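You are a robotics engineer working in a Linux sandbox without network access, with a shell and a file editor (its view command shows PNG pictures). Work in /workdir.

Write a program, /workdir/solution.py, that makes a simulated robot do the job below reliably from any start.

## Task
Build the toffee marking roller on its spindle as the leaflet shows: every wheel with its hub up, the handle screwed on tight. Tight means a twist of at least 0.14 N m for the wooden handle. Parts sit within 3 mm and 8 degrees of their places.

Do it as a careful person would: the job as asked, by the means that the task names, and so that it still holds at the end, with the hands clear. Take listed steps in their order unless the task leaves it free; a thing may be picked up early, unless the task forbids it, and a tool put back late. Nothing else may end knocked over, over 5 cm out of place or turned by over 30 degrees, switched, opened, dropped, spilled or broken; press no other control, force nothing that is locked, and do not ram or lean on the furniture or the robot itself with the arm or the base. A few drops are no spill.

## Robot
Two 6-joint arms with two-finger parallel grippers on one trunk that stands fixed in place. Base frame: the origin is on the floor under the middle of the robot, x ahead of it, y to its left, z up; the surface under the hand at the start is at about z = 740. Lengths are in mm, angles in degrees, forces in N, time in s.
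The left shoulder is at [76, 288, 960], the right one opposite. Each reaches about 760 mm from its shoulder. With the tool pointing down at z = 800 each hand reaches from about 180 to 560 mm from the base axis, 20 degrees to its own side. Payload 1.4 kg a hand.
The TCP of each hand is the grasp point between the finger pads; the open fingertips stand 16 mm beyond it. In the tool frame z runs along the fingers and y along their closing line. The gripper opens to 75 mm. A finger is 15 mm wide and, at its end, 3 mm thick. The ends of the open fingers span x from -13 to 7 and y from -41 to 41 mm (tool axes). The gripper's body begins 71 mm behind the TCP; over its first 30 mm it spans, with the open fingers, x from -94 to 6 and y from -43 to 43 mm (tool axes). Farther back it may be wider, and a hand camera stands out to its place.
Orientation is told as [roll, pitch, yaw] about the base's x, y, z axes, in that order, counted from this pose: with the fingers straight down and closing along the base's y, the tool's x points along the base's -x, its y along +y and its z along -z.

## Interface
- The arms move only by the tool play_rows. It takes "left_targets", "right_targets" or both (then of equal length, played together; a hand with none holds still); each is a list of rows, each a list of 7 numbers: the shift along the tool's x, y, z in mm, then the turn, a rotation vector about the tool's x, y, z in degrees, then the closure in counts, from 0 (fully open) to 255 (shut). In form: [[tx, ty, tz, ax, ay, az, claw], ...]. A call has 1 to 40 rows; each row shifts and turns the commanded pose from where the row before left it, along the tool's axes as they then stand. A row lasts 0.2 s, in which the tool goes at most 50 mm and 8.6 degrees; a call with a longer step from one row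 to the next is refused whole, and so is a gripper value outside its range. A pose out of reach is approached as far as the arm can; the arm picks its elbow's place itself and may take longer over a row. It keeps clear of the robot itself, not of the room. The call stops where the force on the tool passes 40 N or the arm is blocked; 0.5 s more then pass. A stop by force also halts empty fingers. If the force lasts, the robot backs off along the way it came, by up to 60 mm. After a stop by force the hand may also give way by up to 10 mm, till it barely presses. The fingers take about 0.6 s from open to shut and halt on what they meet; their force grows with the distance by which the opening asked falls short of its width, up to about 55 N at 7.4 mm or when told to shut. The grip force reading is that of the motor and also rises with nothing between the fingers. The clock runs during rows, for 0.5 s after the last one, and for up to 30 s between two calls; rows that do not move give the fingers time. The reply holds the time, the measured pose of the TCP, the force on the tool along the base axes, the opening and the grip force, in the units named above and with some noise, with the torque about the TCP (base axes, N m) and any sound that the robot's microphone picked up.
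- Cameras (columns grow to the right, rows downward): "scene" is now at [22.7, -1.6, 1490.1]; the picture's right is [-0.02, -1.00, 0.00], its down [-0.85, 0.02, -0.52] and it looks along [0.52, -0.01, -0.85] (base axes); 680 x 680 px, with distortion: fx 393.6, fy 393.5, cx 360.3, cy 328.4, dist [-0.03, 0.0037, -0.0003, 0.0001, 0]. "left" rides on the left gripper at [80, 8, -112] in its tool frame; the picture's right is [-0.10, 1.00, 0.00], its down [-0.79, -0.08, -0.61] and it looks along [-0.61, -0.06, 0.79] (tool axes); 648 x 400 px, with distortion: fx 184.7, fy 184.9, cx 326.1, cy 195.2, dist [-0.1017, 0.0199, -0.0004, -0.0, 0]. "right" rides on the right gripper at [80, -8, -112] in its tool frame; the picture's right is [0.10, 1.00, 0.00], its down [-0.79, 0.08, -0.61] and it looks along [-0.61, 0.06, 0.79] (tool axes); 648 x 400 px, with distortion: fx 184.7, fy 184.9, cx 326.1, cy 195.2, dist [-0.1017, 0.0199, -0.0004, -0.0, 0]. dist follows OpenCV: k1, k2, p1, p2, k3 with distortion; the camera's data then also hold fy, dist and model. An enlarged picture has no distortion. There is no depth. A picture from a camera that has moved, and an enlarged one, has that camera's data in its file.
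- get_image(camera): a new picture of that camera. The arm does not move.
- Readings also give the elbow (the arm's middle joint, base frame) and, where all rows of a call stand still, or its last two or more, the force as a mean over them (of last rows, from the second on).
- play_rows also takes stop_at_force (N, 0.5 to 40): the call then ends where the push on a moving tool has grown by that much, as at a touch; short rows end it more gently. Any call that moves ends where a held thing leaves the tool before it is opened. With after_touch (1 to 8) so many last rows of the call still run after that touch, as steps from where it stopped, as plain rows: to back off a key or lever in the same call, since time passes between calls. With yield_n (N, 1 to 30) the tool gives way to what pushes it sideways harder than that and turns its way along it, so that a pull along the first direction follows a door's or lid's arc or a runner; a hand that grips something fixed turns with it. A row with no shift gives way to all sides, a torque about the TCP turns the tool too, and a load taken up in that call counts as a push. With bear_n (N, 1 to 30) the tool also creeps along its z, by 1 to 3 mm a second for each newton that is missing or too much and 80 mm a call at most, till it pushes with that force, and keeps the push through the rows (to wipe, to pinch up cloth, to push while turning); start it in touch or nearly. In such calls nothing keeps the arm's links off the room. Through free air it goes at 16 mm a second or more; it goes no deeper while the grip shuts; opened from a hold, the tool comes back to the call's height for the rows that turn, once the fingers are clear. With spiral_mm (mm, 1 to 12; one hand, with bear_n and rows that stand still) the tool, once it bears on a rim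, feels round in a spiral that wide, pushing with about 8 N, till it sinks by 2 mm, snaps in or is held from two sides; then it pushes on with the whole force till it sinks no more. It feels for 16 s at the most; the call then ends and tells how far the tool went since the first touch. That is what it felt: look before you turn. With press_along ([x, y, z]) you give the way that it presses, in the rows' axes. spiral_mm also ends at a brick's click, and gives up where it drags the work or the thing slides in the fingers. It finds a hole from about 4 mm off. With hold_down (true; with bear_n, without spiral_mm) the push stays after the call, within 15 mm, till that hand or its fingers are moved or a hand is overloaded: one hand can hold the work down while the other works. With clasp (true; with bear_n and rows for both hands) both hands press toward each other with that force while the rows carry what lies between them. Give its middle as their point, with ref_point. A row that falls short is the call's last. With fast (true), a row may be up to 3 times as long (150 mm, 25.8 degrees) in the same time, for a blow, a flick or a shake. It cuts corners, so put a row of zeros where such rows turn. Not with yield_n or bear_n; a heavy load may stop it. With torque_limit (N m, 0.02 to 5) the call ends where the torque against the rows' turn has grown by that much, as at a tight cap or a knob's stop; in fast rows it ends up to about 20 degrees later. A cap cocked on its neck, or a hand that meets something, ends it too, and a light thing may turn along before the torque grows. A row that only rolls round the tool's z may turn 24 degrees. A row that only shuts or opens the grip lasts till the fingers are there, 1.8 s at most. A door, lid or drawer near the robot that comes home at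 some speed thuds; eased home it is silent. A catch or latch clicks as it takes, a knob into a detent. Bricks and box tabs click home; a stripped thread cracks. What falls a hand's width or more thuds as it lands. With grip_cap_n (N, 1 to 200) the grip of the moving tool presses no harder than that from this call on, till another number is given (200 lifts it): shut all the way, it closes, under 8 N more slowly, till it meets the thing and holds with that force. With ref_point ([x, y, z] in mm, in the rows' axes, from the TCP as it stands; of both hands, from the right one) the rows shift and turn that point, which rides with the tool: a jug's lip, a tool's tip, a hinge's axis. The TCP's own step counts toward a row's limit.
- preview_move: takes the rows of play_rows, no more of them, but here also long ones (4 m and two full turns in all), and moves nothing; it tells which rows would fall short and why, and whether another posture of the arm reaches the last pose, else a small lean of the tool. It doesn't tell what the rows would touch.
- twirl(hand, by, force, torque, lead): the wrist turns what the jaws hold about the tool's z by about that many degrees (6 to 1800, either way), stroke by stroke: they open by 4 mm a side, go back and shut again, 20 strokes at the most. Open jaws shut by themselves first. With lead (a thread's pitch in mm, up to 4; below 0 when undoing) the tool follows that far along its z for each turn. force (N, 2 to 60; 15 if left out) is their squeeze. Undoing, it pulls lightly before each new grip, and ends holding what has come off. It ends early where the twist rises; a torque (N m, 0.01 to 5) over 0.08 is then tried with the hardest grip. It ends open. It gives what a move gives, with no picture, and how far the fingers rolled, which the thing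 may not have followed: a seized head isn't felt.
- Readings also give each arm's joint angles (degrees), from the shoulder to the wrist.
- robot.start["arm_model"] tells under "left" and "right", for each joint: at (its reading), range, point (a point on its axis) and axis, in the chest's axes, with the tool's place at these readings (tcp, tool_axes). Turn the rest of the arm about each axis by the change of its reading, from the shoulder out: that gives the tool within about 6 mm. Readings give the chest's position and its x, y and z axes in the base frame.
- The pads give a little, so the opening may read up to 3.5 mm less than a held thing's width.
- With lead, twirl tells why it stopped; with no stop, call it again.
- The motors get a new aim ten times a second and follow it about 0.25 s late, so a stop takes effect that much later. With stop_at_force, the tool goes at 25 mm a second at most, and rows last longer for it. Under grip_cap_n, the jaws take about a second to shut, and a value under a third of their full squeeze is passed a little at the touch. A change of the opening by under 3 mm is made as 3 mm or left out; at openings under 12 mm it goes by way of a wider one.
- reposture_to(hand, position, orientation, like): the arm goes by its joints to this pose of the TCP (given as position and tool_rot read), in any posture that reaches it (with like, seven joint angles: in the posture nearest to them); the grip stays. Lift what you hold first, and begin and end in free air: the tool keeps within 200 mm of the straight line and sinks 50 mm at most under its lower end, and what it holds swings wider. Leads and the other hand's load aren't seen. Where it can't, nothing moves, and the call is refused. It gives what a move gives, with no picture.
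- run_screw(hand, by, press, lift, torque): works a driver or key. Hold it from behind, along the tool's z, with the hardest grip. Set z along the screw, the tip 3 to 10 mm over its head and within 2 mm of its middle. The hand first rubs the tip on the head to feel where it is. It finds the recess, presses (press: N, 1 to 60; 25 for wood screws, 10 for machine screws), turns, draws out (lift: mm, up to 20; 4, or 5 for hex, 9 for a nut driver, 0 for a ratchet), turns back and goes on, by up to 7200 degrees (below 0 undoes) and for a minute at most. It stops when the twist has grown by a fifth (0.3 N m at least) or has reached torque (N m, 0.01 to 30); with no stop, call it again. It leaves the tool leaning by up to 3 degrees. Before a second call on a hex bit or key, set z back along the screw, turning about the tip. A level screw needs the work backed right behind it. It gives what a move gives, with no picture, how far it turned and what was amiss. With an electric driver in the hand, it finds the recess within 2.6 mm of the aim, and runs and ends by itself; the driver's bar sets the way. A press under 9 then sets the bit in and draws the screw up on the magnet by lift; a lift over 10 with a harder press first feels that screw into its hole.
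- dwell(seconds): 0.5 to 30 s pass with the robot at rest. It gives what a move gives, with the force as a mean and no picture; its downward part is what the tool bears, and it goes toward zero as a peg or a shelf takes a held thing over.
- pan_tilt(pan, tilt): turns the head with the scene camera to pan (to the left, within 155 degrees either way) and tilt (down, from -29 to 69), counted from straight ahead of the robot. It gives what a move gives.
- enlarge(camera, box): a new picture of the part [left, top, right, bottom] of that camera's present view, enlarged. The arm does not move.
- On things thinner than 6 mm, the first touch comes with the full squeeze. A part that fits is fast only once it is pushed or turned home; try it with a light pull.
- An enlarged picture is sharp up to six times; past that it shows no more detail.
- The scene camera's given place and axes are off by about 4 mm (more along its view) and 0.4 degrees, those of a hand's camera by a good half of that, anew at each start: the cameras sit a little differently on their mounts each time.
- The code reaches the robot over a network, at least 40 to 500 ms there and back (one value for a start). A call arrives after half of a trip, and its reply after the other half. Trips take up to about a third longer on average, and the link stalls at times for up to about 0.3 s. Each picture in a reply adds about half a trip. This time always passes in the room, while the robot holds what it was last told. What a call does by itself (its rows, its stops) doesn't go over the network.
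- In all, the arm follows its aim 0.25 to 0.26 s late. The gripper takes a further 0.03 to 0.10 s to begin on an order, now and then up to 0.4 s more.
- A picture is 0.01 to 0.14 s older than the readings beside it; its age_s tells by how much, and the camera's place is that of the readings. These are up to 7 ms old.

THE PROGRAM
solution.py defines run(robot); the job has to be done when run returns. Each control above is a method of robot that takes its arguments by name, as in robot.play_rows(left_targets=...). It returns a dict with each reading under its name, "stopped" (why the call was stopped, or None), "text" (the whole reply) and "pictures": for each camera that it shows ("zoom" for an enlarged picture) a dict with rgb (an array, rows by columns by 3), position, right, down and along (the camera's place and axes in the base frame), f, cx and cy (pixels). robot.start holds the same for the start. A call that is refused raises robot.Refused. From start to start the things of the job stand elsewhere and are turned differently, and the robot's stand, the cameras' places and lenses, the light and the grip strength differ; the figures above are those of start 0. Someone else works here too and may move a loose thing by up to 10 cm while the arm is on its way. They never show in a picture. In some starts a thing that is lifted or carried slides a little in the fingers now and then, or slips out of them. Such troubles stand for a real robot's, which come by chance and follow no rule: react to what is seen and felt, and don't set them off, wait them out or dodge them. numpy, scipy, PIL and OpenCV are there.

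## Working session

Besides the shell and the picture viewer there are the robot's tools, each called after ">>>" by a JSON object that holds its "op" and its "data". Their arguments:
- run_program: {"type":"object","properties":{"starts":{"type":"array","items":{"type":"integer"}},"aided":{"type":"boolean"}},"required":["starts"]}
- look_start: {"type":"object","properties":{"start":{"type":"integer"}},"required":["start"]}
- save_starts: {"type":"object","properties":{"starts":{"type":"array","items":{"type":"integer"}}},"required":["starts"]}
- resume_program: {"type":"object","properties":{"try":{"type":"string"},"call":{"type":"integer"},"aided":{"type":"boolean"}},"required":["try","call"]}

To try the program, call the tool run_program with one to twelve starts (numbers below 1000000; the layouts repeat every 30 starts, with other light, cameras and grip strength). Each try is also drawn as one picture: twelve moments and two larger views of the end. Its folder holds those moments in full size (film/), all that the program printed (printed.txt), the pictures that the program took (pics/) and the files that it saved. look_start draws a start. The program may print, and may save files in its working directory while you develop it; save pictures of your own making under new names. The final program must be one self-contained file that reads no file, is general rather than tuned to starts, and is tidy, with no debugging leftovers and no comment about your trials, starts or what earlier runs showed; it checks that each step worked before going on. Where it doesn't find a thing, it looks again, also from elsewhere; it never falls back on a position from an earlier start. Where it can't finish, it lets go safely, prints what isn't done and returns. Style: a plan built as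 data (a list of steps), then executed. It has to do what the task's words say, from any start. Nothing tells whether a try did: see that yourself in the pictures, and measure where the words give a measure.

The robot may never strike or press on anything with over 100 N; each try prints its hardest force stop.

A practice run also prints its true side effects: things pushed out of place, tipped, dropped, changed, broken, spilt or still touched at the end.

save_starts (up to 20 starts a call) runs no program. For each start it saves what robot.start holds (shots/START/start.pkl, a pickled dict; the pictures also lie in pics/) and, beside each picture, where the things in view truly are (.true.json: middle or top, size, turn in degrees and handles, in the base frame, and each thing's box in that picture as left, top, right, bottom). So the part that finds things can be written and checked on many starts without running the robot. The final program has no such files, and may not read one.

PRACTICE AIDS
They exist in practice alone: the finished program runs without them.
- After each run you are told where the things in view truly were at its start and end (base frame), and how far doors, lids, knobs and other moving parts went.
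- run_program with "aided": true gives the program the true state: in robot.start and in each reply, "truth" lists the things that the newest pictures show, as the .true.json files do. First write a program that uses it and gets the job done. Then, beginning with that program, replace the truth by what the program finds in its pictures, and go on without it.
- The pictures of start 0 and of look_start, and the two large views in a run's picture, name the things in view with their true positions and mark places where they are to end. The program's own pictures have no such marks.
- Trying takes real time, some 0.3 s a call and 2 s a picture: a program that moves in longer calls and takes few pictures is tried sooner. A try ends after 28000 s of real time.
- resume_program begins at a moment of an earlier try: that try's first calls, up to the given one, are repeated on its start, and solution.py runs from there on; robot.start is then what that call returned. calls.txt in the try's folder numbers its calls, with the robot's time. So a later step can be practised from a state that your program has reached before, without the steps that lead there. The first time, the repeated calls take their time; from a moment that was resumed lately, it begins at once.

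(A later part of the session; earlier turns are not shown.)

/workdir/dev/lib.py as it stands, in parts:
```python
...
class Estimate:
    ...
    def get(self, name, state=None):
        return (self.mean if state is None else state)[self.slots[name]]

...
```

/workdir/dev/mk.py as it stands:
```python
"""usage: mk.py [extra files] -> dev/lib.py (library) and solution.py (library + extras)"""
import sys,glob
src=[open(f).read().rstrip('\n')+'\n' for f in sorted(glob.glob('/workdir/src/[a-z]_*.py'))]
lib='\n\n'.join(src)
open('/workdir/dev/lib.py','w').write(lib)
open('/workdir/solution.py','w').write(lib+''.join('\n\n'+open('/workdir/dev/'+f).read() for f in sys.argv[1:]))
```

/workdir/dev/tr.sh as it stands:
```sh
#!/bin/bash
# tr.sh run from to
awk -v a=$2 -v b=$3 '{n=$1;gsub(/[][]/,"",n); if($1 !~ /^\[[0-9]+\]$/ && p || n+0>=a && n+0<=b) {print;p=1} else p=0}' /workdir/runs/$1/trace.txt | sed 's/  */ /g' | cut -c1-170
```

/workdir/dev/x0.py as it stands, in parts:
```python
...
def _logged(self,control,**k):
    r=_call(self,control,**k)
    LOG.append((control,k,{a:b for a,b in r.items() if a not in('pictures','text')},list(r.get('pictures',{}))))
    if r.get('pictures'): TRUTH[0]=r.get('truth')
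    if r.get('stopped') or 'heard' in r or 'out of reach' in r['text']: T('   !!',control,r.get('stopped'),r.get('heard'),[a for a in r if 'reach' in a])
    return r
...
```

>>> {"op": "run_program", "data": {"starts": [100,101,102,103,104,105,106,107,108,109,110,111]}}

```text
start 100: the program ran to its end; ended at 1081 s after 708 calls; force stops 0; side effects: none; picture: runs/027_start100/film.png
truly, at the start (base frame, mm): brass marking wheel middle [575.0, 86.0, 747.0], turned -159.0 degrees; long red spacer middle [425.0, -330.0, 753.0], turned 27.0 degrees; brass marking wheel middle [290.0, -131.0, 747.0], turned 12.0 degrees; short blue spacer middle [374.0, -339.0, 747.0], turned -127.0 degrees; brass marking wheel middle [390.0, 97.0, 747.0], turned -42.0 degrees; short blue spacer middle [537.0, -310.0, 747.0], turned -45.0 degrees; brass marking wheel middle [586.0, 216.0, 747.0], turned 71.0 degrees; long red spacer middle [487.0, -82.0, 753.0], turned 83.0 degrees; brass marking wheel middle [319.0, 196.0, 747.0], turned 75.0 degrees; steel collar middle [437.0, -112.0, 745.0], turned -88.0 degrees; wooden handle middle [391.0, -200.0, 752.0], turned -137.0 degrees; roller spindle middle [480.0, 0.0, 881.0], turned -90.0 degrees
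truly, at the end (base frame, mm): brass marking wheel middle [480.0, 0.0, 909.0], turned -146.0 degrees; long red spacer middle [480.0, 0.0, 861.0], turned 47.0 degrees; brass marking wheel middle [480.0, 0.0, 937.0], turned 35.0 degrees; short blue spacer middle [480.0, 0.0, 923.0], turned -38.0 degrees; brass marking wheel middle [480.0, 0.0, 841.0], turned -61.0 degrees; short blue spacer middle [480.0, 0.0, 895.0], turned -38.0 degrees; brass marking wheel middle [480.0, 0.0, 881.0], turned 34.0 degrees; long red spacer middle [480.0, 0.0, 957.0], turned 34.0 degrees; brass marking wheel middle [480.0, 0.0, 977.0], turned 109.0 degrees; steel collar middle [480.0, 0.0, 989.0], turned -103.0 degrees; wooden handle middle [480.0, 0.0, 1037.0], turned -100.0 degrees
Trouble: stopped in row 6 (right hand): the held thing left the tool; the commanded pose is now the measured one
Trouble: the steel collar is no longer where it was
The roller is built.

start 101: the program ran to its end; ended at 1016 s after 669 calls; force stops 0; side effects: none; picture: runs/027_start101/film.png
truly, at the start (base frame, mm): brass marking wheel middle [335.0, -115.0, 747.0], turned 65.0 degrees; long red spacer middle [598.0, -81.0, 753.0], turned -157.0 degrees; brass marking wheel middle [382.0, 136.0, 747.0], turned 64.0 degrees; short blue spacer middle [553.0, -13.0, 747.0], turned -165.0 degrees; brass marking wheel middle [554.0, 204.0, 747.0], turned 105.0 degrees; short blue spacer middle [295.0, -230.0, 747.0], turned -118.0 degrees; brass marking wheel middle [315.0, 281.0, 747.0], turned -72.0 degrees; long red spacer middle [547.0, 74.0, 753.0], turned -57.0 degrees; brass marking wheel middle [321.0, 25.0, 747.0], turned -136.0 degrees; steel collar middle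 [685.0, -95.0, 745.0], turned -88.0 degrees; wooden handle middle [238.0, 138.0, 752.0], turned 135.0 degrees; roller spindle middle [430.0, 0.0, 881.0], turned -90.0 degrees
truly, at the end (base frame, mm): brass marking wheel middle [430.0, 0.0, 937.0], turned 74.0 degrees; long red spacer middle [430.0, 0.0, 861.0], turned -144.0 degrees; brass marking wheel middle [430.0, 0.0, 909.0], turned 50.0 degrees; short blue spacer middle [430.0, 0.0, 895.0], turned 148.0 degrees; brass marking wheel middle [430.0, 0.0, 881.0], turned 67.0 degrees; short blue spacer middle [430.0, 0.0, 923.0], turned -165.0 degrees; brass marking wheel middle [430.0, 0.0, 977.0], turned -125.0 degrees; long red spacer middle [430.0, 0.0, 957.0], turned -58.0 degrees; brass marking wheel middle [430.0, 0.0, 841.0], turned -144.0 degrees; steel collar middle [430.0, 0.0, 989.0], turned -93.0 degrees; wooden handle middle [430.0, 0.0, 1037.0], turned -98.0 degrees
Trouble: the marking wheel is no longer where it was
Trouble: the short blue spacer is no longer where it was
The roller is built.

start 102: the program ran to its end; ended at 1126 s after 660 calls; force stops 0; side effects: none; picture: runs/027_start102/film.png
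truly, at the start (base frame, mm): brass marking wheel middle [646.0, 49.0, 747.0], turned 15.0 degrees; long red spacer middle [607.0, -236.0, 753.0], turned 83.0 degrees; brass marking wheel middle [363.0, 146.0, 747.0], turned 58.0 degrees; short blue spacer middle [652.0, -59.0, 747.0], turned 20.0 degrees; brass marking wheel middle [553.0, 162.0, 747.0], turned 29.0 degrees; short blue spacer middle [492.0, 85.0, 747.0], turned -86.0 degrees; brass marking wheel middle [521.0, 294.0, 747.0], turned 160.0 degrees; long red spacer middle [343.0, -87.0, 753.0], turned 101.0 degrees; brass marking wheel middle [414.0, -98.0, 747.0], turned 122.0 degrees; steel collar middle [591.0, -186.0, 745.0], turned -21.0 degrees; wooden handle middle [511.0, -173.0, 752.0], turned 86.0 degrees; roller spindle middle [530.0, -50.0, 881.0], turned -90.0 degrees
truly, at the end (base frame, mm): brass marking wheel middle [530.0, -50.0, 977.0], turned 1.0 degrees; long red spacer middle [530.0, -50.0, 957.0], turned 31.0 degrees; brass marking wheel middle [530.0, -50.0, 881.0], turned 28.0 degrees; brass marking wheel middle [530.0, -50.0, 937.0], turned -1.0 degrees; short blue spacer middle [530.0, -50.0, 895.0], turned -102.0 degrees; brass marking wheel middle [530.0, -50.0, 909.0], turned 123.0 degrees; long red spacer middle [530.0, -50.0, 861.0], turned 100.0 degrees; brass marking wheel middle [531.0, -50.0, 841.0], turned 151.0 degrees; steel collar middle [530.0, -50.0, 989.0], turned 11.0 degrees; wooden handle middle [530.0, -50.0, 1037.0], turned -107.0 degrees
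Trouble: the marking wheel is no longer where it was
The roller is built.

start 103: the program ran to its end; ended at 1282 s after 738 calls; force stops 0; side effects: none; picture: runs/027_start103/film.png
truly, at the start (base frame, mm): brass marking wheel middle [536.0, 169.0, 747.0], turned 120.0 degrees; long red spacer middle [409.0, -55.0, 753.0], turned 36.0 degrees; brass marking wheel middle [551.0, 338.0, 747.0], turned -81.0 degrees; short blue spacer middle [563.0, -31.0, 747.0], turned 65.0 degrees; brass marking wheel middle [317.0, 40.0, 747.0], turned 43.0 degrees; short blue spacer middle [501.0, -63.0, 747.0], turned 135.0 degrees; brass marking wheel middle [606.0, 52.0, 747.0], turned -141.0 degrees; long red spacer middle [320.0, -249.0, 753.0], turned 150.0 degrees; brass marking wheel middle [368.0, 412.0, 747.0], turned 93.0 degrees; steel collar middle [461.0, -212.0, 745.0], turned 12.0 degrees; wooden handle middle [576.0, -147.0, 752.0], turned -31.0 degrees; roller spindle middle [480.0, 50.0, 881.0], turned -90.0 degrees
truly, at the end (base frame, mm): brass marking wheel middle [480.0, 50.0, 881.0], turned 111.0 degrees; long red spacer middle [480.0, 50.0, 861.0], turned 35.0 degrees; brass marking wheel middle [480.0, 50.0, 909.0], turned -105.0 degrees; brass marking wheel middle [480.0, 50.0, 841.0], turned 55.0 degrees; short blue spacer middle [480.0, 50.0, 895.0], turned 145.0 degrees; brass marking wheel middle [480.0, 50.0, 977.0], turned -150.0 degrees; long red spacer middle [480.0, 50.0, 957.0], turned 126.0 degrees; brass marking wheel middle [480.0, 50.0, 937.0], turned 3.0 degrees; steel collar middle [480.0, 50.0, 989.0], turned 38.0 degrees; wooden handle middle [480.0, 50.0, 1037.0], turned -169.0 degrees
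Trouble: the marking wheel is no longer where it was
The roller is built.

start 104: the program ran to its end; ended at 1197 s after 681 calls; force stops 0; side effects: none; picture: runs/027_start104/film.png
truly, at the start (base frame, mm): brass marking wheel middle [261.0, -75.0, 747.0], turned 17.0 degrees; long red spacer middle [390.0, -92.0, 753.0], turned -139.0 degrees; brass marking wheel middle [399.0, 202.0, 747.0], turned 88.0 degrees; short blue spacer middle [347.0, -189.0, 747.0], turned 137.0 degrees; brass marking wheel middle [452.0, 118.0, 747.0], turned -110.0 degrees; short blue spacer middle [457.0, -142.0, 747.0], turned -80.0 degrees; brass marking wheel middle [314.0, 132.0, 747.0], turned -161.0 degrees; long red spacer middle [223.0, -189.0, 753.0], turned -57.0 degrees; brass marking wheel middle [294.0, 231.0, 747.0], turned -143.0 degrees; steel collar middle [459.0, -238.0, 745.0], turned -22.0 degrees; wooden handle middle [488.0, -26.0, 752.0], turned -50.0 degrees; roller spindle middle [380.0, 0.0, 881.0], turned -90.0 degrees
truly, at the end (base frame, mm): brass marking wheel middle [380.0, 0.0, 909.0], turned 62.0 degrees; brass marking wheel middle [380.0, 0.0, 937.0], turned 84.0 degrees; short blue spacer middle [380.0, 0.0, 923.0], turned 112.0 degrees; brass marking wheel middle [380.0, 0.0, 881.0], turned -164.0 degrees; brass marking wheel middle [380.0, 0.0, 841.0], turned -156.0 degrees; long red spacer middle [380.0, 0.0, 957.0], turned -115.0 degrees; brass marking wheel middle [380.0, 0.0, 977.0], turned -109.0 degrees; steel collar middle [380.0, 0.0, 989.0], turned 8.0 degrees; wooden handle middle [380.0, 0.0, 1037.0], turned -93.0 degrees
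Trouble: the long red spacer is no longer where it was
Trouble: the long red spacer is no longer where it was
Trouble: the left arm fell short
Trouble: the left arm fell short
The roller is built.

start 105: the program ran to its end; ended at 1111 s after 672 calls; force stops 0; side effects: none; picture: runs/027_start105/film.png
truly, at the start (base frame, mm): brass marking wheel middle [331.0, -92.0, 747.0], turned -26.0 degrees; long red spacer middle [529.0, -72.0, 753.0], turned 72.0 degrees; brass marking wheel middle [448.0, 229.0, 747.0], turned -111.0 degrees; short blue spacer middle [657.0, -175.0, 747.0], turned 92.0 degrees; brass marking wheel middle [451.0, 353.0, 747.0], turned 92.0 degrees; short blue spacer middle [399.0, -54.0, 747.0], turned -73.0 degrees; brass marking wheel middle [456.0, 127.0, 747.0], turned -49.0 degrees; long red spacer middle [581.0, -65.0, 753.0], turned 127.0 degrees; brass marking wheel middle [570.0, 103.0, 747.0], turned 157.0 degrees; steel collar middle [464.0, -254.0, 745.0], turned -26.0 degrees; wooden handle middle [347.0, 8.0, 752.0], turned 10.0 degrees; roller spindle middle [480.0, 0.0, 881.0], turned -90.0 degrees
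truly, at the end (base frame, mm): brass marking wheel middle [480.0, 0.0, 841.0], turned -39.0 degrees; long red spacer middle [480.0, 0.0, 861.0], turned 69.0 degrees; brass marking wheel middle [480.0, 0.0, 909.0], turned -147.0 degrees; short blue spacer middle [480.0, 0.0, 923.0], turned 105.0 degrees; brass marking wheel middle [480.0, 0.0, 937.0], turned 33.0 degrees; short blue spacer middle [480.0, 0.0, 895.0], turned -75.0 degrees; brass marking wheel middle [480.0, 0.0, 881.0], turned -75.0 degrees; long red spacer middle [480.0, 0.0, 957.0], turned 97.0 degrees; brass marking wheel middle [480.0, 0.0, 977.0], turned 141.0 degrees; steel collar middle [480.0, 0.0, 989.0], turned -4.0 degrees; wooden handle middle [480.0, 0.0, 1037.0], turned -173.0 degrees
The roller is built.

start 106: the program ran to its end; ended at 954 s after 625 calls; force stops 0; side effects: none; picture: runs/027_start106/film.png
truly, at the start (base frame, mm): brass marking wheel middle [573.0, -129.0, 747.0], turned -147.0 degrees; long red spacer middle [412.0, -219.0, 753.0], turned 145.0 degrees; brass marking wheel middle [539.0, 222.0, 747.0], turned 71.0 degrees; short blue spacer middle [461.0, 98.0, 747.0], turned 165.0 degrees; brass marking wheel middle [423.0, 178.0, 747.0], turned 105.0 degrees; short blue spacer middle [650.0, -159.0, 747.0], turned -53.0 degrees; brass marking wheel middle [443.0, 284.0, 747.0], turned -111.0 degrees; long red spacer middle [479.0, -105.0, 753.0], turned 157.0 degrees; brass marking wheel middle [479.0, -2.0, 747.0], turned 21.0 degrees; steel collar middle [407.0, -82.0, 745.0], turned -53.0 degrees; wooden handle middle [421.0, -278.0, 752.0], turned -18.0 degrees; roller spindle middle [580.0, 0.0, 881.0], turned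 -90.0 degrees
truly, at the end (base frame, mm): brass marking wheel middle [580.0, 0.0, 977.0], turned -138.0 degrees; long red spacer middle [580.0, 0.0, 957.0], turned 177.0 degrees; brass marking wheel middle [580.0, 0.0, 937.0], turned 38.0 degrees; short blue spacer middle [580.0, 0.0, 895.0], turned 155.0 degrees; brass marking wheel middle [580.0, 0.0, 841.0], turned 90.0 degrees; short blue spacer middle [580.0, 0.0, 923.0], turned -9.0 degrees; brass marking wheel middle [580.0, 0.0, 881.0], turned -142.0 degrees; long red spacer middle [580.0, 0.0, 861.0], turned 158.0 degrees; brass marking wheel middle [580.0, 0.0, 909.0], turned 27.0 degrees; steel collar middle [580.0, 0.0, 989.0], turned -35.0 degrees; wooden handle middle [580.0, 0.0, 1037.0], turned -169.0 degrees
The roller is built.

start 107: the program ran to its end; ended at 920 s after 617 calls; force stops 0; side effects: none; picture: runs/027_start107/film.png
truly, at the start (base frame, mm): brass marking wheel middle [366.0, 127.0, 747.0], turned -41.0 degrees; long red spacer middle [530.0, -254.0, 753.0], turned -166.0 degrees; brass marking wheel middle [469.0, 54.0, 747.0], turned -176.0 degrees; short blue spacer middle [523.0, -134.0, 747.0], turned 105.0 degrees; brass marking wheel middle [382.0, 40.0, 747.0], turned 88.0 degrees; short blue spacer middle [473.0, -264.0, 747.0], turned 40.0 degrees; brass marking wheel middle [499.0, 263.0, 747.0], turned 17.0 degrees; long red spacer middle [430.0, -27.0, 753.0], turned 100.0 degrees; brass marking wheel middle [631.0, 170.0, 747.0], turned 48.0 degrees; steel collar middle [697.0, -118.0, 745.0], turned -89.0 degrees; wooden handle middle [574.0, -168.0, 752.0], turned 78.0 degrees; roller spindle middle [530.0, -50.0,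 881.0], turned -90.0 degrees
truly, at the end (base frame, mm): brass marking wheel middle [530.0, -50.0, 881.0], turned -82.0 degrees; long red spacer middle [530.0, -50.0, 957.0], turned -139.0 degrees; brass marking wheel middle [530.0, -50.0, 909.0], turned -177.0 degrees; short blue spacer middle [530.0, -50.0, 923.0], turned 64.0 degrees; brass marking wheel middle [531.0, -50.0, 841.0], turned 63.0 degrees; short blue spacer middle [530.0, -50.0, 895.0], turned 62.0 degrees; brass marking wheel middle [530.0, -50.0, 937.0], turned -14.0 degrees; long red spacer middle [530.0, -50.0, 861.0], turned 99.0 degrees; brass marking wheel middle [530.0, -50.0, 977.0], turned 26.0 degrees; steel collar middle [530.0, -50.0, 989.0], turned -41.0 degrees; wooden handle middle [530.0, -50.0, 1037.0], turned -108.0 degrees
Trouble: the left arm fell short
The roller is built.

start 108: the program ran to its end; ended at 1476 s after 729 calls; force stops 0; side effects: none; picture: runs/027_start108/film.png
truly, at the start (base frame, mm): brass marking wheel middle [544.0, -238.0, 747.0], turned 99.0 degrees; long red spacer middle [753.0, 38.0, 753.0], turned -4.0 degrees; brass marking wheel middle [391.0, 101.0, 747.0], turned 148.0 degrees; short blue spacer middle [409.0, -199.0, 747.0], turned -106.0 degrees; brass marking wheel middle [539.0, 111.0, 747.0], turned -53.0 degrees; short blue spacer middle [459.0, -246.0, 747.0], turned -8.0 degrees; brass marking wheel middle [432.0, -39.0, 747.0], turned -169.0 degrees; long red spacer middle [664.0, -24.0, 753.0], turned 172.0 degrees; brass marking wheel middle [565.0, 249.0, 747.0], turned 48.0 degrees; steel collar middle [708.0, -162.0, 745.0], turned 147.0 degrees; wooden handle middle [678.0, -230.0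, 752.0], turned -24.0 degrees; roller spindle middle [580.0, -100.0, 881.0], turned -90.0 degrees
truly, at the end (base frame, mm): brass marking wheel middle [580.0, -100.0, 881.0], turned 111.0 degrees; long red spacer middle [580.0, -100.0, 957.0], turned -21.0 degrees; brass marking wheel middle [580.0, -100.0, 909.0], turned 126.0 degrees; short blue spacer middle [580.0, -100.0, 895.0], turned -101.0 degrees; brass marking wheel middle [580.0, -100.0, 937.0], turned -79.0 degrees; short blue spacer middle [580.0, -100.0, 923.0], turned 5.0 degrees; brass marking wheel middle [580.0, -100.0, 841.0], turned 169.0 degrees; long red spacer middle [580.0, -100.0, 861.0], turned 179.0 degrees; brass marking wheel middle [580.0, -100.0, 977.0], turned -29.0 degrees; steel collar middle [580.0, -100.0, 989.0], turned 154.0 degrees; wooden handle middle [580.0, -100.0, 1037.0], turned -116.0 degrees
The roller is built.

start 109: the program ran to its end; ended at 935 s after 618 calls; force stops 0; side effects: none; picture: runs/027_start109/film.png
truly, at the start (base frame, mm): brass marking wheel middle [334.0, -22.0, 747.0], turned 85.0 degrees; long red spacer middle [289.0, -174.0, 753.0], turned -100.0 degrees; brass marking wheel middle [228.0, -25.0, 747.0], turned 20.0 degrees; short blue spacer middle [509.0, 94.0, 747.0], turned 167.0 degrees; brass marking wheel middle [340.0, 113.0, 747.0], turned 82.0 degrees; short blue spacer middle [272.0, 109.0, 747.0], turned 47.0 degrees; brass marking wheel middle [405.0, 319.0, 747.0], turned -131.0 degrees; long red spacer middle [543.0, -134.0, 753.0], turned -22.0 degrees; brass marking wheel middle [591.0, 202.0, 747.0], turned 104.0 degrees; steel collar middle [521.0, 12.0, 745.0], turned 125.0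 degrees; wooden handle middle [443.0, -214.0, 752.0], turned -168.0 degrees; roller spindle middle [430.0, 50.0, 881.0], turned -90.0 degrees
truly, at the end (base frame, mm): brass marking wheel middle [431.0, 50.0, 841.0], turned 78.0 degrees; long red spacer middle [430.0, 50.0, 957.0], turned -144.0 degrees; brass marking wheel middle [430.0, 50.0, 977.0], turned 105.0 degrees; short blue spacer middle [430.0, 50.0, 923.0], turned -123.0 degrees; brass marking wheel middle [430.0, 50.0, 937.0], turned 73.0 degrees; short blue spacer middle [430.0, 50.0, 895.0], turned 29.0 degrees; brass marking wheel middle [430.0, 50.0, 881.0], turned 176.0 degrees; long red spacer middle [431.0, 50.0, 861.0], turned 6.0 degrees; brass marking wheel middle [430.0, 50.0, 909.0], turned 73.0 degrees; steel collar middle [430.0, 50.0, 989.0], turned 70.0 degrees; wooden handle middle [430.0, 50.0, 1037.0], turned -93.0 degrees
The roller is built.

start 110: the program ran to its end; ended at 1074 s after 678 calls; force stops 0; side effects: none; picture: runs/027_start110/film.png
truly, at the start (base frame, mm): brass marking wheel middle [478.0, 188.0, 747.0], turned 10.0 degrees; long red spacer middle [536.0, -82.0, 753.0], turned 85.0 degrees; brass marking wheel middle [449.0, -105.0, 747.0], turned 72.0 degrees; short blue spacer middle [469.0, -204.0, 747.0], turned -125.0 degrees; brass marking wheel middle [400.0, 83.0, 747.0], turned -25.0 degrees; short blue spacer middle [303.0, 13.0, 747.0], turned -33.0 degrees; brass marking wheel middle [554.0, 338.0, 747.0], turned 93.0 degrees; long red spacer middle [543.0, -201.0, 753.0], turned -92.0 degrees; brass marking wheel middle [606.0, -52.0, 747.0], turned 153.0 degrees; steel collar middle [382.0, -235.0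, 745.0], turned -164.0 degrees; wooden handle middle [389.0, -357.0, 752.0], turned 15.0 degrees; roller spindle middle [480.0, 0.0, 881.0], turned -90.0 degrees
truly, at the end (base frame, mm): brass marking wheel middle [480.0, 0.0, 841.0], turned -3.0 degrees; long red spacer middle [480.0, 0.0, 957.0], turned 63.0 degrees; brass marking wheel middle [480.0, 0.0, 909.0], turned 70.0 degrees; short blue spacer middle [480.0, 0.0, 895.0], turned -111.0 degrees; brass marking wheel middle [480.0, 0.0, 937.0], turned -17.0 degrees; short blue spacer middle [480.0, 0.0, 923.0], turned -21.0 degrees; brass marking wheel middle [480.0, 0.0, 881.0], turned 50.0 degrees; long red spacer middle [480.0, 0.0, 861.0], turned -37.0 degrees; brass marking wheel middle [480.0, 0.0, 977.0], turned 139.0 degrees; steel collar middle [480.0, 0.0, 989.0], turned -108.0 degrees; wooden handle middle [480.0, 0.0, 1037.0], turned -101.0 degrees
Trouble: the marking wheel is no longer where it was
The roller is built.

start 111: the program ran to its end; ended at 1018 s after 658 calls; force stops 0; side effects: none; picture: runs/027_start111/film.png
truly, at the start (base frame, mm): brass marking wheel middle [372.0, 336.0, 747.0], turned 68.0 degrees; long red spacer middle [535.0, -31.0, 753.0], turned 78.0 degrees; brass marking wheel middle [266.0, 243.0, 747.0], turned 116.0 degrees; short blue spacer middle [524.0, 45.0, 747.0], turned 42.0 degrees; brass marking wheel middle [345.0, -91.0, 747.0], turned -60.0 degrees; short blue spacer middle [501.0, -277.0, 747.0], turned 156.0 degrees; brass marking wheel middle [471.0, 314.0, 747.0], turned 1.0 degrees; long red spacer middle [362.0, -310.0, 753.0], turned 146.0 degrees; brass marking wheel middle [460.0, 142.0,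 747.0], turned 134.0 degrees; steel collar middle [308.0, -237.0, 745.0], turned 62.0 degrees; wooden handle middle [454.0, -134.0, 752.0], turned 79.0 degrees; roller spindle middle [430.0, 0.0, 881.0], turned -90.0 degrees
truly, at the end (base frame, mm): brass marking wheel middle [430.0, 0.0, 937.0], turned -43.0 degrees; long red spacer middle [430.0, 0.0, 957.0], turned 8.0 degrees; brass marking wheel middle [430.0, 0.0, 977.0], turned 74.0 degrees; short blue spacer middle [430.0, 0.0, 923.0], turned 99.0 degrees; brass marking wheel middle [430.0, 0.0, 841.0], turned -65.0 degrees; brass marking wheel middle [430.0, 0.0, 881.0], turned -43.0 degrees; long red spacer middle [430.0, 0.0, 861.0], turned -144.0 degrees; brass marking wheel middle [430.0, 0.0, 909.0], turned 102.0 degrees; steel collar middle [430.0, 0.0, 989.0], turned 19.0 degrees; wooden handle middle [430.0, 0.0, 1037.0], turned -98.0 degrees
The roller is built.
```

View /workdir/runs/027_start104/film.png

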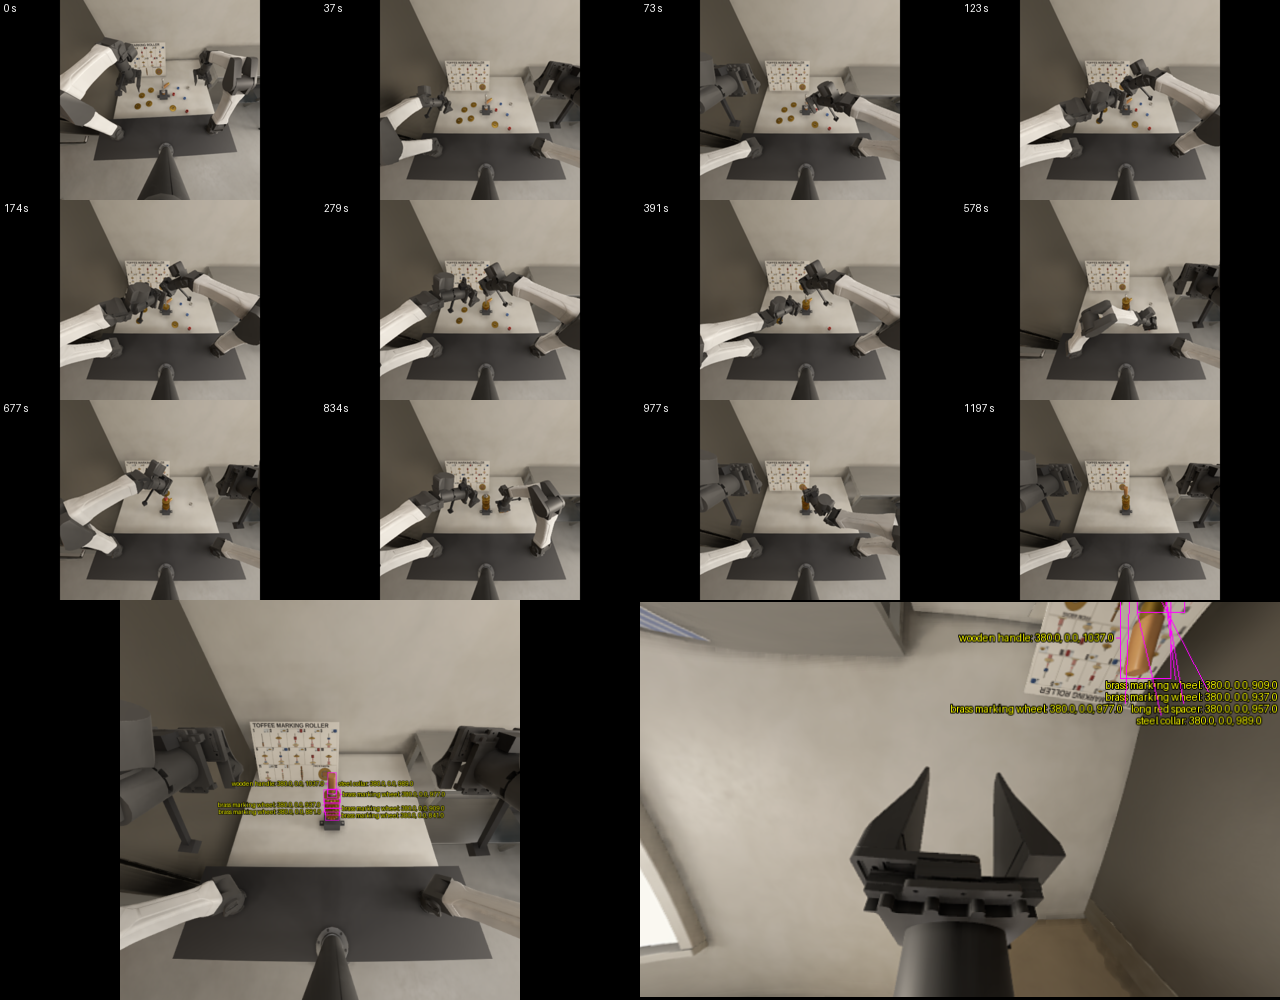

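```bash
cd /workdir/runs; ls 027_start104 027_start104/film; head -c 1500 027_start104/calls.txt; echo; grep -n -i "reach\|short" 027_start104/calls.txt 027_start107/calls.txt | cut -c1-300 | head
```

```text
027_start104:
calls.txt
film
film.png
pics
printed.txt
solution.py

027_start104/film:
00_0s.png
01_37s.png
02_73s.png
03_123s.png
04_174s.png
05_279s.png
06_391s.png
07_578s.png
08_677s.png
09_834s.png
10_977s.png
11_1197s.png
1 0.8 s reposture_to
2 4.8 s play_rows
3 5.7 s reposture_to
4 10.4 s play_rows
5 11.8 s pan_tilt
6 12.0 s get_image
7 12.3 s enlarge
8 12.7 s get_image
9 13.2 s enlarge
10 13.9 s enlarge
11 15.2 s enlarge
12 17.0 s play_rows
13 21.0 s play_rows
14 21.9 s reposture_to
15 22.1 s enlarge
16 22.4 s get_image
17 26.9 s play_rows
18 27.8 s reposture_to
19 28.1 s get_image
20 31.9 s play_rows
21 32.9 s reposture_to
22 33.1 s get_image
23 36.4 s play_rows
24 37.4 s reposture_to
25 37.6 s get_image
26 41.3 s play_rows
27 42.2 s reposture_to
28 42.4 s enlarge
29 46.3 s play_rows
30 47.2 s play_rows
31 51.2 s play_rows
32 52.1 s reposture_to
33 52.3 s enlarge
34 52.7 s get_image
35 57.4 s play_rows
36 58.4 s reposture_to
37 58.7 s get_image
38 62.5 s play_rows
39 63.5 s reposture_to
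40 63.7 s get_image
41 67.0 s play_rows
42 67.9 s reposture_to
43 68.1 s get_image
44 71.9 s play_rows
45 72.8 s reposture_to
46 73.1 s enlarge
47 77.0 s play_rows
48 78.8 s play_rows
49 84.6 s play_rows
50 85.6 s reposture_to
51 85.8 s enlarge
52 87.7 s play_rows
53 88.1 s enlarge
54 89.7 s play_rows
55 91.0 s play_rows
56 92.0 s play_rows
57 93.4 s play_rows
58 94.7 s play_rows
59 95.6 s play_rows
60 95.9 s enlarge
61 97.4 s play_rows
62 99.3 s play_rows
63 104.1 s play_rows
64 105.1 s reposture_to
65 106.0 s play_rows
66 109.6 s play_rows
67 110.5 s reposture_to
68 110.8 s enlarge
69 111.2 s enlarge
70 112.7 s play_rows
71 114.0 s play_rows
72 115.3 s play_rows
73 116.6 s play_rows
74 117.9 s play_rows
75
```

```bash
cd /workdir/dev; cp ../solution.py final_027.py; sed -i "s/\[a for a in r if 'reach' in a\])/[(a,r[a]) for a in r if 'reach' in a])/" x0.py; python3 mk.py x0.py
```

```text
(no output)
```

>>> {"op": "run_program", "data": {"starts": [104,107,101], "aided": true}}

```text
start 104: the program ran to its end; ended at 1213 s after 690 calls; force stops 0; side effects: none; picture: runs/028_start104/film.png
truly, at the start (base frame, mm): brass marking wheel middle [261.0, -75.0, 747.0], turned 17.0 degrees; long red spacer middle [390.0, -92.0, 753.0], turned -139.0 degrees; brass marking wheel middle [399.0, 202.0, 747.0], turned 88.0 degrees; short blue spacer middle [347.0, -189.0, 747.0], turned 137.0 degrees; brass marking wheel middle [452.0, 118.0, 747.0], turned -110.0 degrees; short blue spacer middle [457.0, -142.0, 747.0], turned -80.0 degrees; brass marking wheel middle [314.0, 132.0, 747.0], turned -161.0 degrees; long red spacer middle [223.0, -189.0, 753.0], turned -57.0 degrees; brass marking wheel middle [294.0, 231.0, 747.0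], turned -143.0 degrees; steel collar middle [459.0, -238.0, 745.0], turned -22.0 degrees; wooden handle middle [488.0, -26.0, 752.0], turned -50.0 degrees; roller spindle middle [380.0, 0.0, 881.0], turned -90.0 degrees
truly, at the end (base frame, mm): brass marking wheel middle [380.0, 0.0, 909.0], turned 61.0 degrees; brass marking wheel middle [380.0, 0.0, 937.0], turned 85.0 degrees; short blue spacer middle [380.0, 0.0, 923.0], turned 114.0 degrees; brass marking wheel middle [380.0, 0.0, 881.0], turned -164.0 degrees; brass marking wheel middle [380.0, 0.0, 841.0], turned -155.0 degrees; long red spacer middle [380.0, 0.0, 957.0], turned -121.0 degrees; brass marking wheel middle [380.0, 0.0, 977.0], turned -109.0 degrees; steel collar middle [380.0, 0.0, 989.0], turned 10.0 degrees; wooden handle middle [380.0, 0.0, 1037.0], turned -94.0 degrees
[357] the long red spacer is no longer where it was
[366] the long red spacer is no longer where it was
[379] the left arm fell short
[391] the left arm fell short
The roller is built.

start 107: the program ran to its end; ended at 956 s after 644 calls; force stops 0; side effects: none; picture: runs/028_start107/film.png
truly, at the start (base frame, mm): brass marking wheel middle [366.0, 127.0, 747.0], turned -41.0 degrees; long red spacer middle [530.0, -254.0, 753.0], turned -166.0 degrees; brass marking wheel middle [469.0, 54.0, 747.0], turned -176.0 degrees; short blue spacer middle [523.0, -134.0, 747.0], turned 105.0 degrees; brass marking wheel middle [382.0, 40.0, 747.0], turned 88.0 degrees; short blue spacer middle [473.0, -264.0, 747.0], turned 40.0 degrees; brass marking wheel middle [499.0, 263.0, 747.0], turned 17.0 degrees; long red spacer middle [430.0, -27.0, 753.0], turned 100.0 degrees; brass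 marking wheel middle [631.0, 170.0, 747.0], turned 48.0 degrees; steel collar middle [697.0, -118.0, 745.0], turned -89.0 degrees; wooden handle middle [574.0, -168.0, 752.0], turned 78.0 degrees; roller spindle middle [530.0, -50.0, 881.0], turned -90.0 degrees
truly, at the end (base frame, mm): brass marking wheel middle [530.0, -50.0, 881.0], turned -84.0 degrees; long red spacer middle [530.0, -50.0, 957.0], turned -148.0 degrees; brass marking wheel middle [530.0, -50.0, 909.0], turned -179.0 degrees; short blue spacer middle [530.0, -50.0, 923.0], turned 63.0 degrees; brass marking wheel middle [530.0, -50.0, 841.0], turned 61.0 degrees; short blue spacer middle [530.0, -50.0, 895.0], turned 61.0 degrees; brass marking wheel middle [530.0, -50.0, 937.0], turned -16.0 degrees; long red spacer middle [530.0, -50.0, 861.0], turned 97.0 degrees; brass marking wheel middle [530.0, -50.0, 977.0], turned 23.0 degrees; steel collar middle [530.0, -50.0, 989.0], turned -45.0 degrees; wooden handle middle [530.0, -50.0, 1037.0], turned -110.0 degrees
[478] the left arm fell short
The roller is built.

start 101: the program ran to its end; ended at 999 s after 655 calls; force stops 0; side effects: none; picture: runs/028_start101/film.png
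truly, at the start (base frame, mm): brass marking wheel middle [335.0, -115.0, 747.0], turned 65.0 degrees; long red spacer middle [598.0, -81.0, 753.0], turned -157.0 degrees; brass marking wheel middle [382.0, 136.0, 747.0], turned 64.0 degrees; short blue spacer middle [553.0, -13.0, 747.0], turned -165.0 degrees; brass marking wheel middle [554.0, 204.0, 747.0], turned 105.0 degrees; short blue spacer middle [295.0, -230.0, 747.0], turned -118.0 degrees; brass marking wheel middle [315.0, 281.0, 747.0], turned -72.0 degrees; long red spacer middle [547.0, 74.0, 753.0], turned -57.0 degrees; brass marking wheel middle [321.0, 25.0, 747.0], turned -136.0 degrees; steel collar middle [685.0, -95.0, 745.0], turned -88.0 degrees; wooden handle middle [238.0, 138.0, 752.0], turned 135.0 degrees; roller spindle middle [430.0, 0.0, 881.0], turned -90.0 degrees
truly, at the end (base frame, mm): brass marking wheel middle [430.0, 0.0, 909.0], turned 72.0 degrees; long red spacer middle [430.0, 0.0, 861.0], turned -144.0 degrees; brass marking wheel middle [430.0, 0.0, 937.0], turned 51.0 degrees; short blue spacer middle [430.0, 0.0, 895.0], turned 145.0 degrees; brass marking wheel middle [430.0, 0.0, 881.0], turned 67.0 degrees; short blue spacer middle [430.0, 0.0, 923.0], turned -165.0 degrees; brass marking wheel middle [430.0, 0.0, 977.0], turned -126.0 degrees; long red spacer middle [430.0, 0.0, 957.0], turned -42.0 degrees; brass marking wheel middle [430.0, 0.0, 841.0], turned -144.0 degrees; steel collar middle [430.0, 0.0, 989.0], turned -95.0 degrees; wooden handle middle [430.0, 0.0, 1037.0], turned -98.0 degrees
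[207] the short blue spacer is no longer where it was
The roller is built.
```

```bash
cd /workdir/dev; ./tr.sh 028_start104 348 400 | grep -v "side\|settle"; grep "!!" /workdir/runs/028_*/trace.txt | cut -c1-500; ./tr.sh 028_start107 470 486 | grep -v "side\|settle"; ./tr.sh 028_start101 200 216 | grep -v "side\|settle"
```

```text
[352] seated True
[352] DONE wheel 499.1
[352] MOUNT red
[352] pick red 6 [ 217.8 -186.9 740. ] left az -152 tilt 49 lean 0 along 0 merit 33
[357] not right red 0.55
[357] TROUBLE in look_at the long red spacer is no longer where it was
[357] TROUBLE the long red spacer is no longer where it was
[357] get_clear left 37.5 [-145.8 -188.7 57.1] False
[358] get_clear right 74.4 [-114.4 -236.7 491.5] False
[361] scan scene ['wheel 5', 'collar 11'] missing ['red']
[362] scan scene ['red 12', 'collar 13'] missing []
[362] MOUNT red
[362] pick red 12 [ 217.8 -187.1 740. ] left az -128 tilt 45 lean 0 along 0 merit 32
[366] not right red 0.57
[366] TROUBLE in look_at the long red spacer is no longer where it was
[366] TROUBLE the long red spacer is no longer where it was
[366] get_clear left 37.5 [-150.2 -185.9 57.3] False
[367] get_clear right 74.4 [-114.4 -236.7 493.1] False
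[370] scan scene ['wheel 5', 'collar 14'] missing ['red']
[371] scan scene ['red 15', 'collar 16'] missing []
[371] MOUNT red
[371] pick red 15 [ 217.8 -187.1 740. ] left az -112 tilt 45 lean 0 along 0 merit 29
[375] look red 15 0.61 fit-pred [-2.8 1.5 -0.2] allow [-0.1 0.5 -0.6] corner-place [ 3.1 0. 42.5] 
[377] look red 15 0.64 fit-pred [-2.4 0.5 -0.7] allow [-0.3 0.4 -1. ] corner-place [ 2.8 -1.2 20.3] 
[379] !! play_rows None None [('left hand out of reach, approached as far as the arm can', "row 1 (row 1: the arm would meet the robot's body; short by 4.0 mm and 0.0 deg
[379] TROUBLE the left arm fell short
[379] get_clear left 37.5 [-151.1 -187.4 30.6] False
[382] get_clear right 74.4 [-114.8 -236.8 493.9] False
[385] scan scene ['wheel 5', 'collar 17'] missing []
[386] scan scene ['red 15', 'collar 18'] missing []
[386] MOUNT red
[386] pick red 15 [ 217.2 -186.2 740. ] left az -96 tilt 49 lean 0 along 0 merit 23
[390] look red 15 0.66 fit-pred [-0.2 0.2 0.8] allow [ 0.7 0.5 -0.2] corner-place [ 2.4 -1. 43. ] 
[391] !! play_rows None None [('left hand out of reach, approached as far as the arm can', "row 3 (row 3: the arm would meet the robot's body; short by 3.0 mm and 0.0 deg
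[391] TROUBLE in pick the left arm fell short
[391] TROUBLE the left arm fell short
[391] get_clear left 37.5 [-154.7 -184.3 36.8] False
[394] get_clear right 74.4 [-114.8 -236.9 494.1] False
[397] scan scene ['wheel 5'] missing []
[398] scan scene ['red 15', 'collar 18'] missing []
[398] MOUNT red
[398] pick red 15 [ 217.1 -186.2 740. ] right az 100 tilt 45 lean 0 along 0 merit 22
/workdir/runs/028_start104/trace.txt:[379]    !! play_rows None None [('left hand out of reach, approached as far as the arm can', "row 1 (row 1: the arm would meet the robot's body; short by 4.0 mm and 0.0 degrees)")]
/workdir/runs/028_start104/trace.txt:[391]    !! play_rows None None [('left hand out of reach, approached as far as the arm can', "row 3 (row 3: the arm would meet the robot's body; short by 3.0 mm and 0.0 degrees)")]
/workdir/runs/028_start107/trace.txt:[449]    !! play_rows None None [('left hand out of reach, approached as far as the arm can', "row 1 (row 1: the arm can't take that pose from this posture; short by 0.0 mm and 4.0 degrees)")]
/workdir/runs/028_start107/trace.txt:[478]    !! play_rows None None [('left hand out of reach, approached as far as the arm can', 'row 1 (row 1: joint 4 at its end (1 is at the shoulder); short by 12.0 mm and 2.0 degrees)')]
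[471] look collar 5 0.69 fit-pred [-0.1 0.5 -0.8] allow [-0.6 0.2 -1. ] corner-place [-0.9 0.4 0.6] 
[473] picked 31.1 [ 6.6 -0. 16.9] 46.0
[478] !! play_rows None None [('left hand out of reach, approached as far as the arm can', 'row 1 (row 1: joint 4 at its end (1 is at the shoulder); short by 12.0 mm and 
[478] TROUBLE in go the left arm fell short
[478] TROUBLE the left arm fell short
[478] get_clear left 74.7 [-255.1 271.3 528.5] False
[480] get_clear right 31.1 [-10. -4.6 305.5] True
[481] MOUNT collar
[486] watcher ['right', 'left'] 47 -47 [-68.7 61.6 62.6]
[207] not right blue 0.00
[207] TROUBLE in look_at the short blue spacer is no longer where it was
[207] TROUBLE the short blue spacer is no longer where it was
[207] get_clear left 36.7 [119.3 -6.9 16.7] False
[209] get_clear right 74.5 [-55.1 -74.2 335.3] False
[213] scan scene ['handle 0~', 'wheel 1', 'wheel 2', 'red 6', 'blue 11'] missing []
[214] scan scene ['wheel 8', 'red 6', 'blue 9', 'blue 11', 'collar 10'] missing []
[214] MOUNT blue
[214] pick blue 11 [554.6 -12.3 740. ] right az 78 tilt 45 lean 0 along 0 merit 41
```

```bash
cd /workdir/dev; python3 ev.py 028_start104 357 366 375 361 362 385; cp ../pics/m.png ../pics/m1.png; ./tr.sh 028_start101 190 207; python3 ev.py 028_start101 $(grep -E "look blue|not right" /workdir/runs/028_start101/trace.txt | sed 's/[][]/ /g' | awk '$1>185&&$1<208{print $1}'); python3 - <<'E'
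import pickle
from lib import *
np.set_printoptions(precision=1,suppress=True,linewidth=200)
log=pickle.load(open('/workdir/runs/028_start107/log.pkl','rb'))
for i in range(440,484):
    c,k,r,p=log[i]
    h='left'
    if h+'_targets' in k or k.get('hand')==h:
        print(i+1,c,len(k.get(h+'_targets',[])),np.array(r[h+'_position']),np.array(r[h+'_joint angles']),r[h+'_width'],[r[a] for a in r if 'reach' in a])
E
```

```text
[191] side left wheel [2. 1.8 0.6] score 0.61 seen 0.93
[191] seated True
[191] DONE wheel 254.8
[191] MOUNT blue
[191] pick blue 7 [555.5 -13.2 740. ] left az -80 tilt 45 lean 0 along 0 merit 41
[195] look blue 7 0.60 fit-pred [-0.4 -2.5 1.6] allow [-1. -0.5 -0.1] corner-place [-0.6 1.6 39.4] 
[197] look blue 7 0.56 fit-pred [-1.7 -4. -0.4] allow [-1.5 -1.5 -0.4] corner-place [-0.8 0.4 17.4] 
[203] settle True 6 [1. 1.2 0.1] [-0.6, -0.3, -0.4]
[206] settle True 3 [ 0.1 0.9 -0.2] [1.8, 0.0, 0.9]
[207] not right blue 0.00
[207] TROUBLE in look_at the short blue spacer is no longer where it was
[207] TROUBLE the short blue spacer is no longer where it was
[207] get_clear left 36.7 [119.3 -6.9 16.7] False
443 play_rows 3 [ 531.5  -35.5 1004.6] [36.1 44.3  0.  45.1 48.  92.1 -1.5] 22.6 []
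444 play_rows 3 [ 533.6  -35.4 1005.1] [36.  44.2  0.  45.5 47.4 92.1 -1.4] 22.6 []
445 play_rows 3 [ 534.   -36.4 1005.1] [36.1 44.6  0.  44.7 47.7 92.1 -1.2] 22.6 []
446 play_rows 3 [ 533.1  -35.5 1002.5] [36.  44.   0.  46.3 46.8 92.1 -1.2] 22.6 []
447 play_rows 1 [ 533.3  -36.1 1002.6] [36.1 44.4  0.  45.6 47.2 92.1 -1.2] 22.6 []
448 play_rows 4 [533.6 -35.5 977.3] [36.  41.9  0.  56.1 38.6 92.  -1.7] 22.6 []
449 play_rows 1 [533.2 -36.4 976.8] [36.1 42.2  0.  55.6 38.9 92.1 -1.7] 49.6 ["row 1 (row 1: the arm can't take that pose from this posture; short by 0.0 mm and 4.0 degrees)"]
450 play_rows 9 [ 481.5    2.8 1005.4] [36.  27.3  0.  71.6 40.4 92.  -1.8] 49.6 []
474 play_rows 18 [ 270.3  232.7 1249.2] [ 44.  -19.7   0.   66.6  85.  131.5  22.8] 49.6 []
477 play_rows 1 [ 270.1  233.1 1249.5] [ 44.  -19.6   0.   66.4  85.2 131.6  22.9] 74.7 []
478 play_rows 17 [ 285.2  220.1 1258.4] [ 42.9 -13.4   0.   58.8  87.2 130.2  22. ] 74.7 ['row 1 (row 1: joint 4 at its end (1 is at the shoulder); short by 12.0 mm and 2.0 degrees)']
479 reposture_to 0 [ 284.9  219.3 1258.9] [ 43.  -13.4   0.   58.7  87.1 129.9  21.7] 74.7 []
480 play_rows 1 [ 284.9  219.3 1258.9] [ 43.  -13.4   0.   58.7  87.1 129.9  21.7] 74.7 []
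484 play_rows 1 [ 284.9  219.3 1258.9] [ 43.  -13.4   0.   58.7  87.1 130.   21.7] 74.7 []
```

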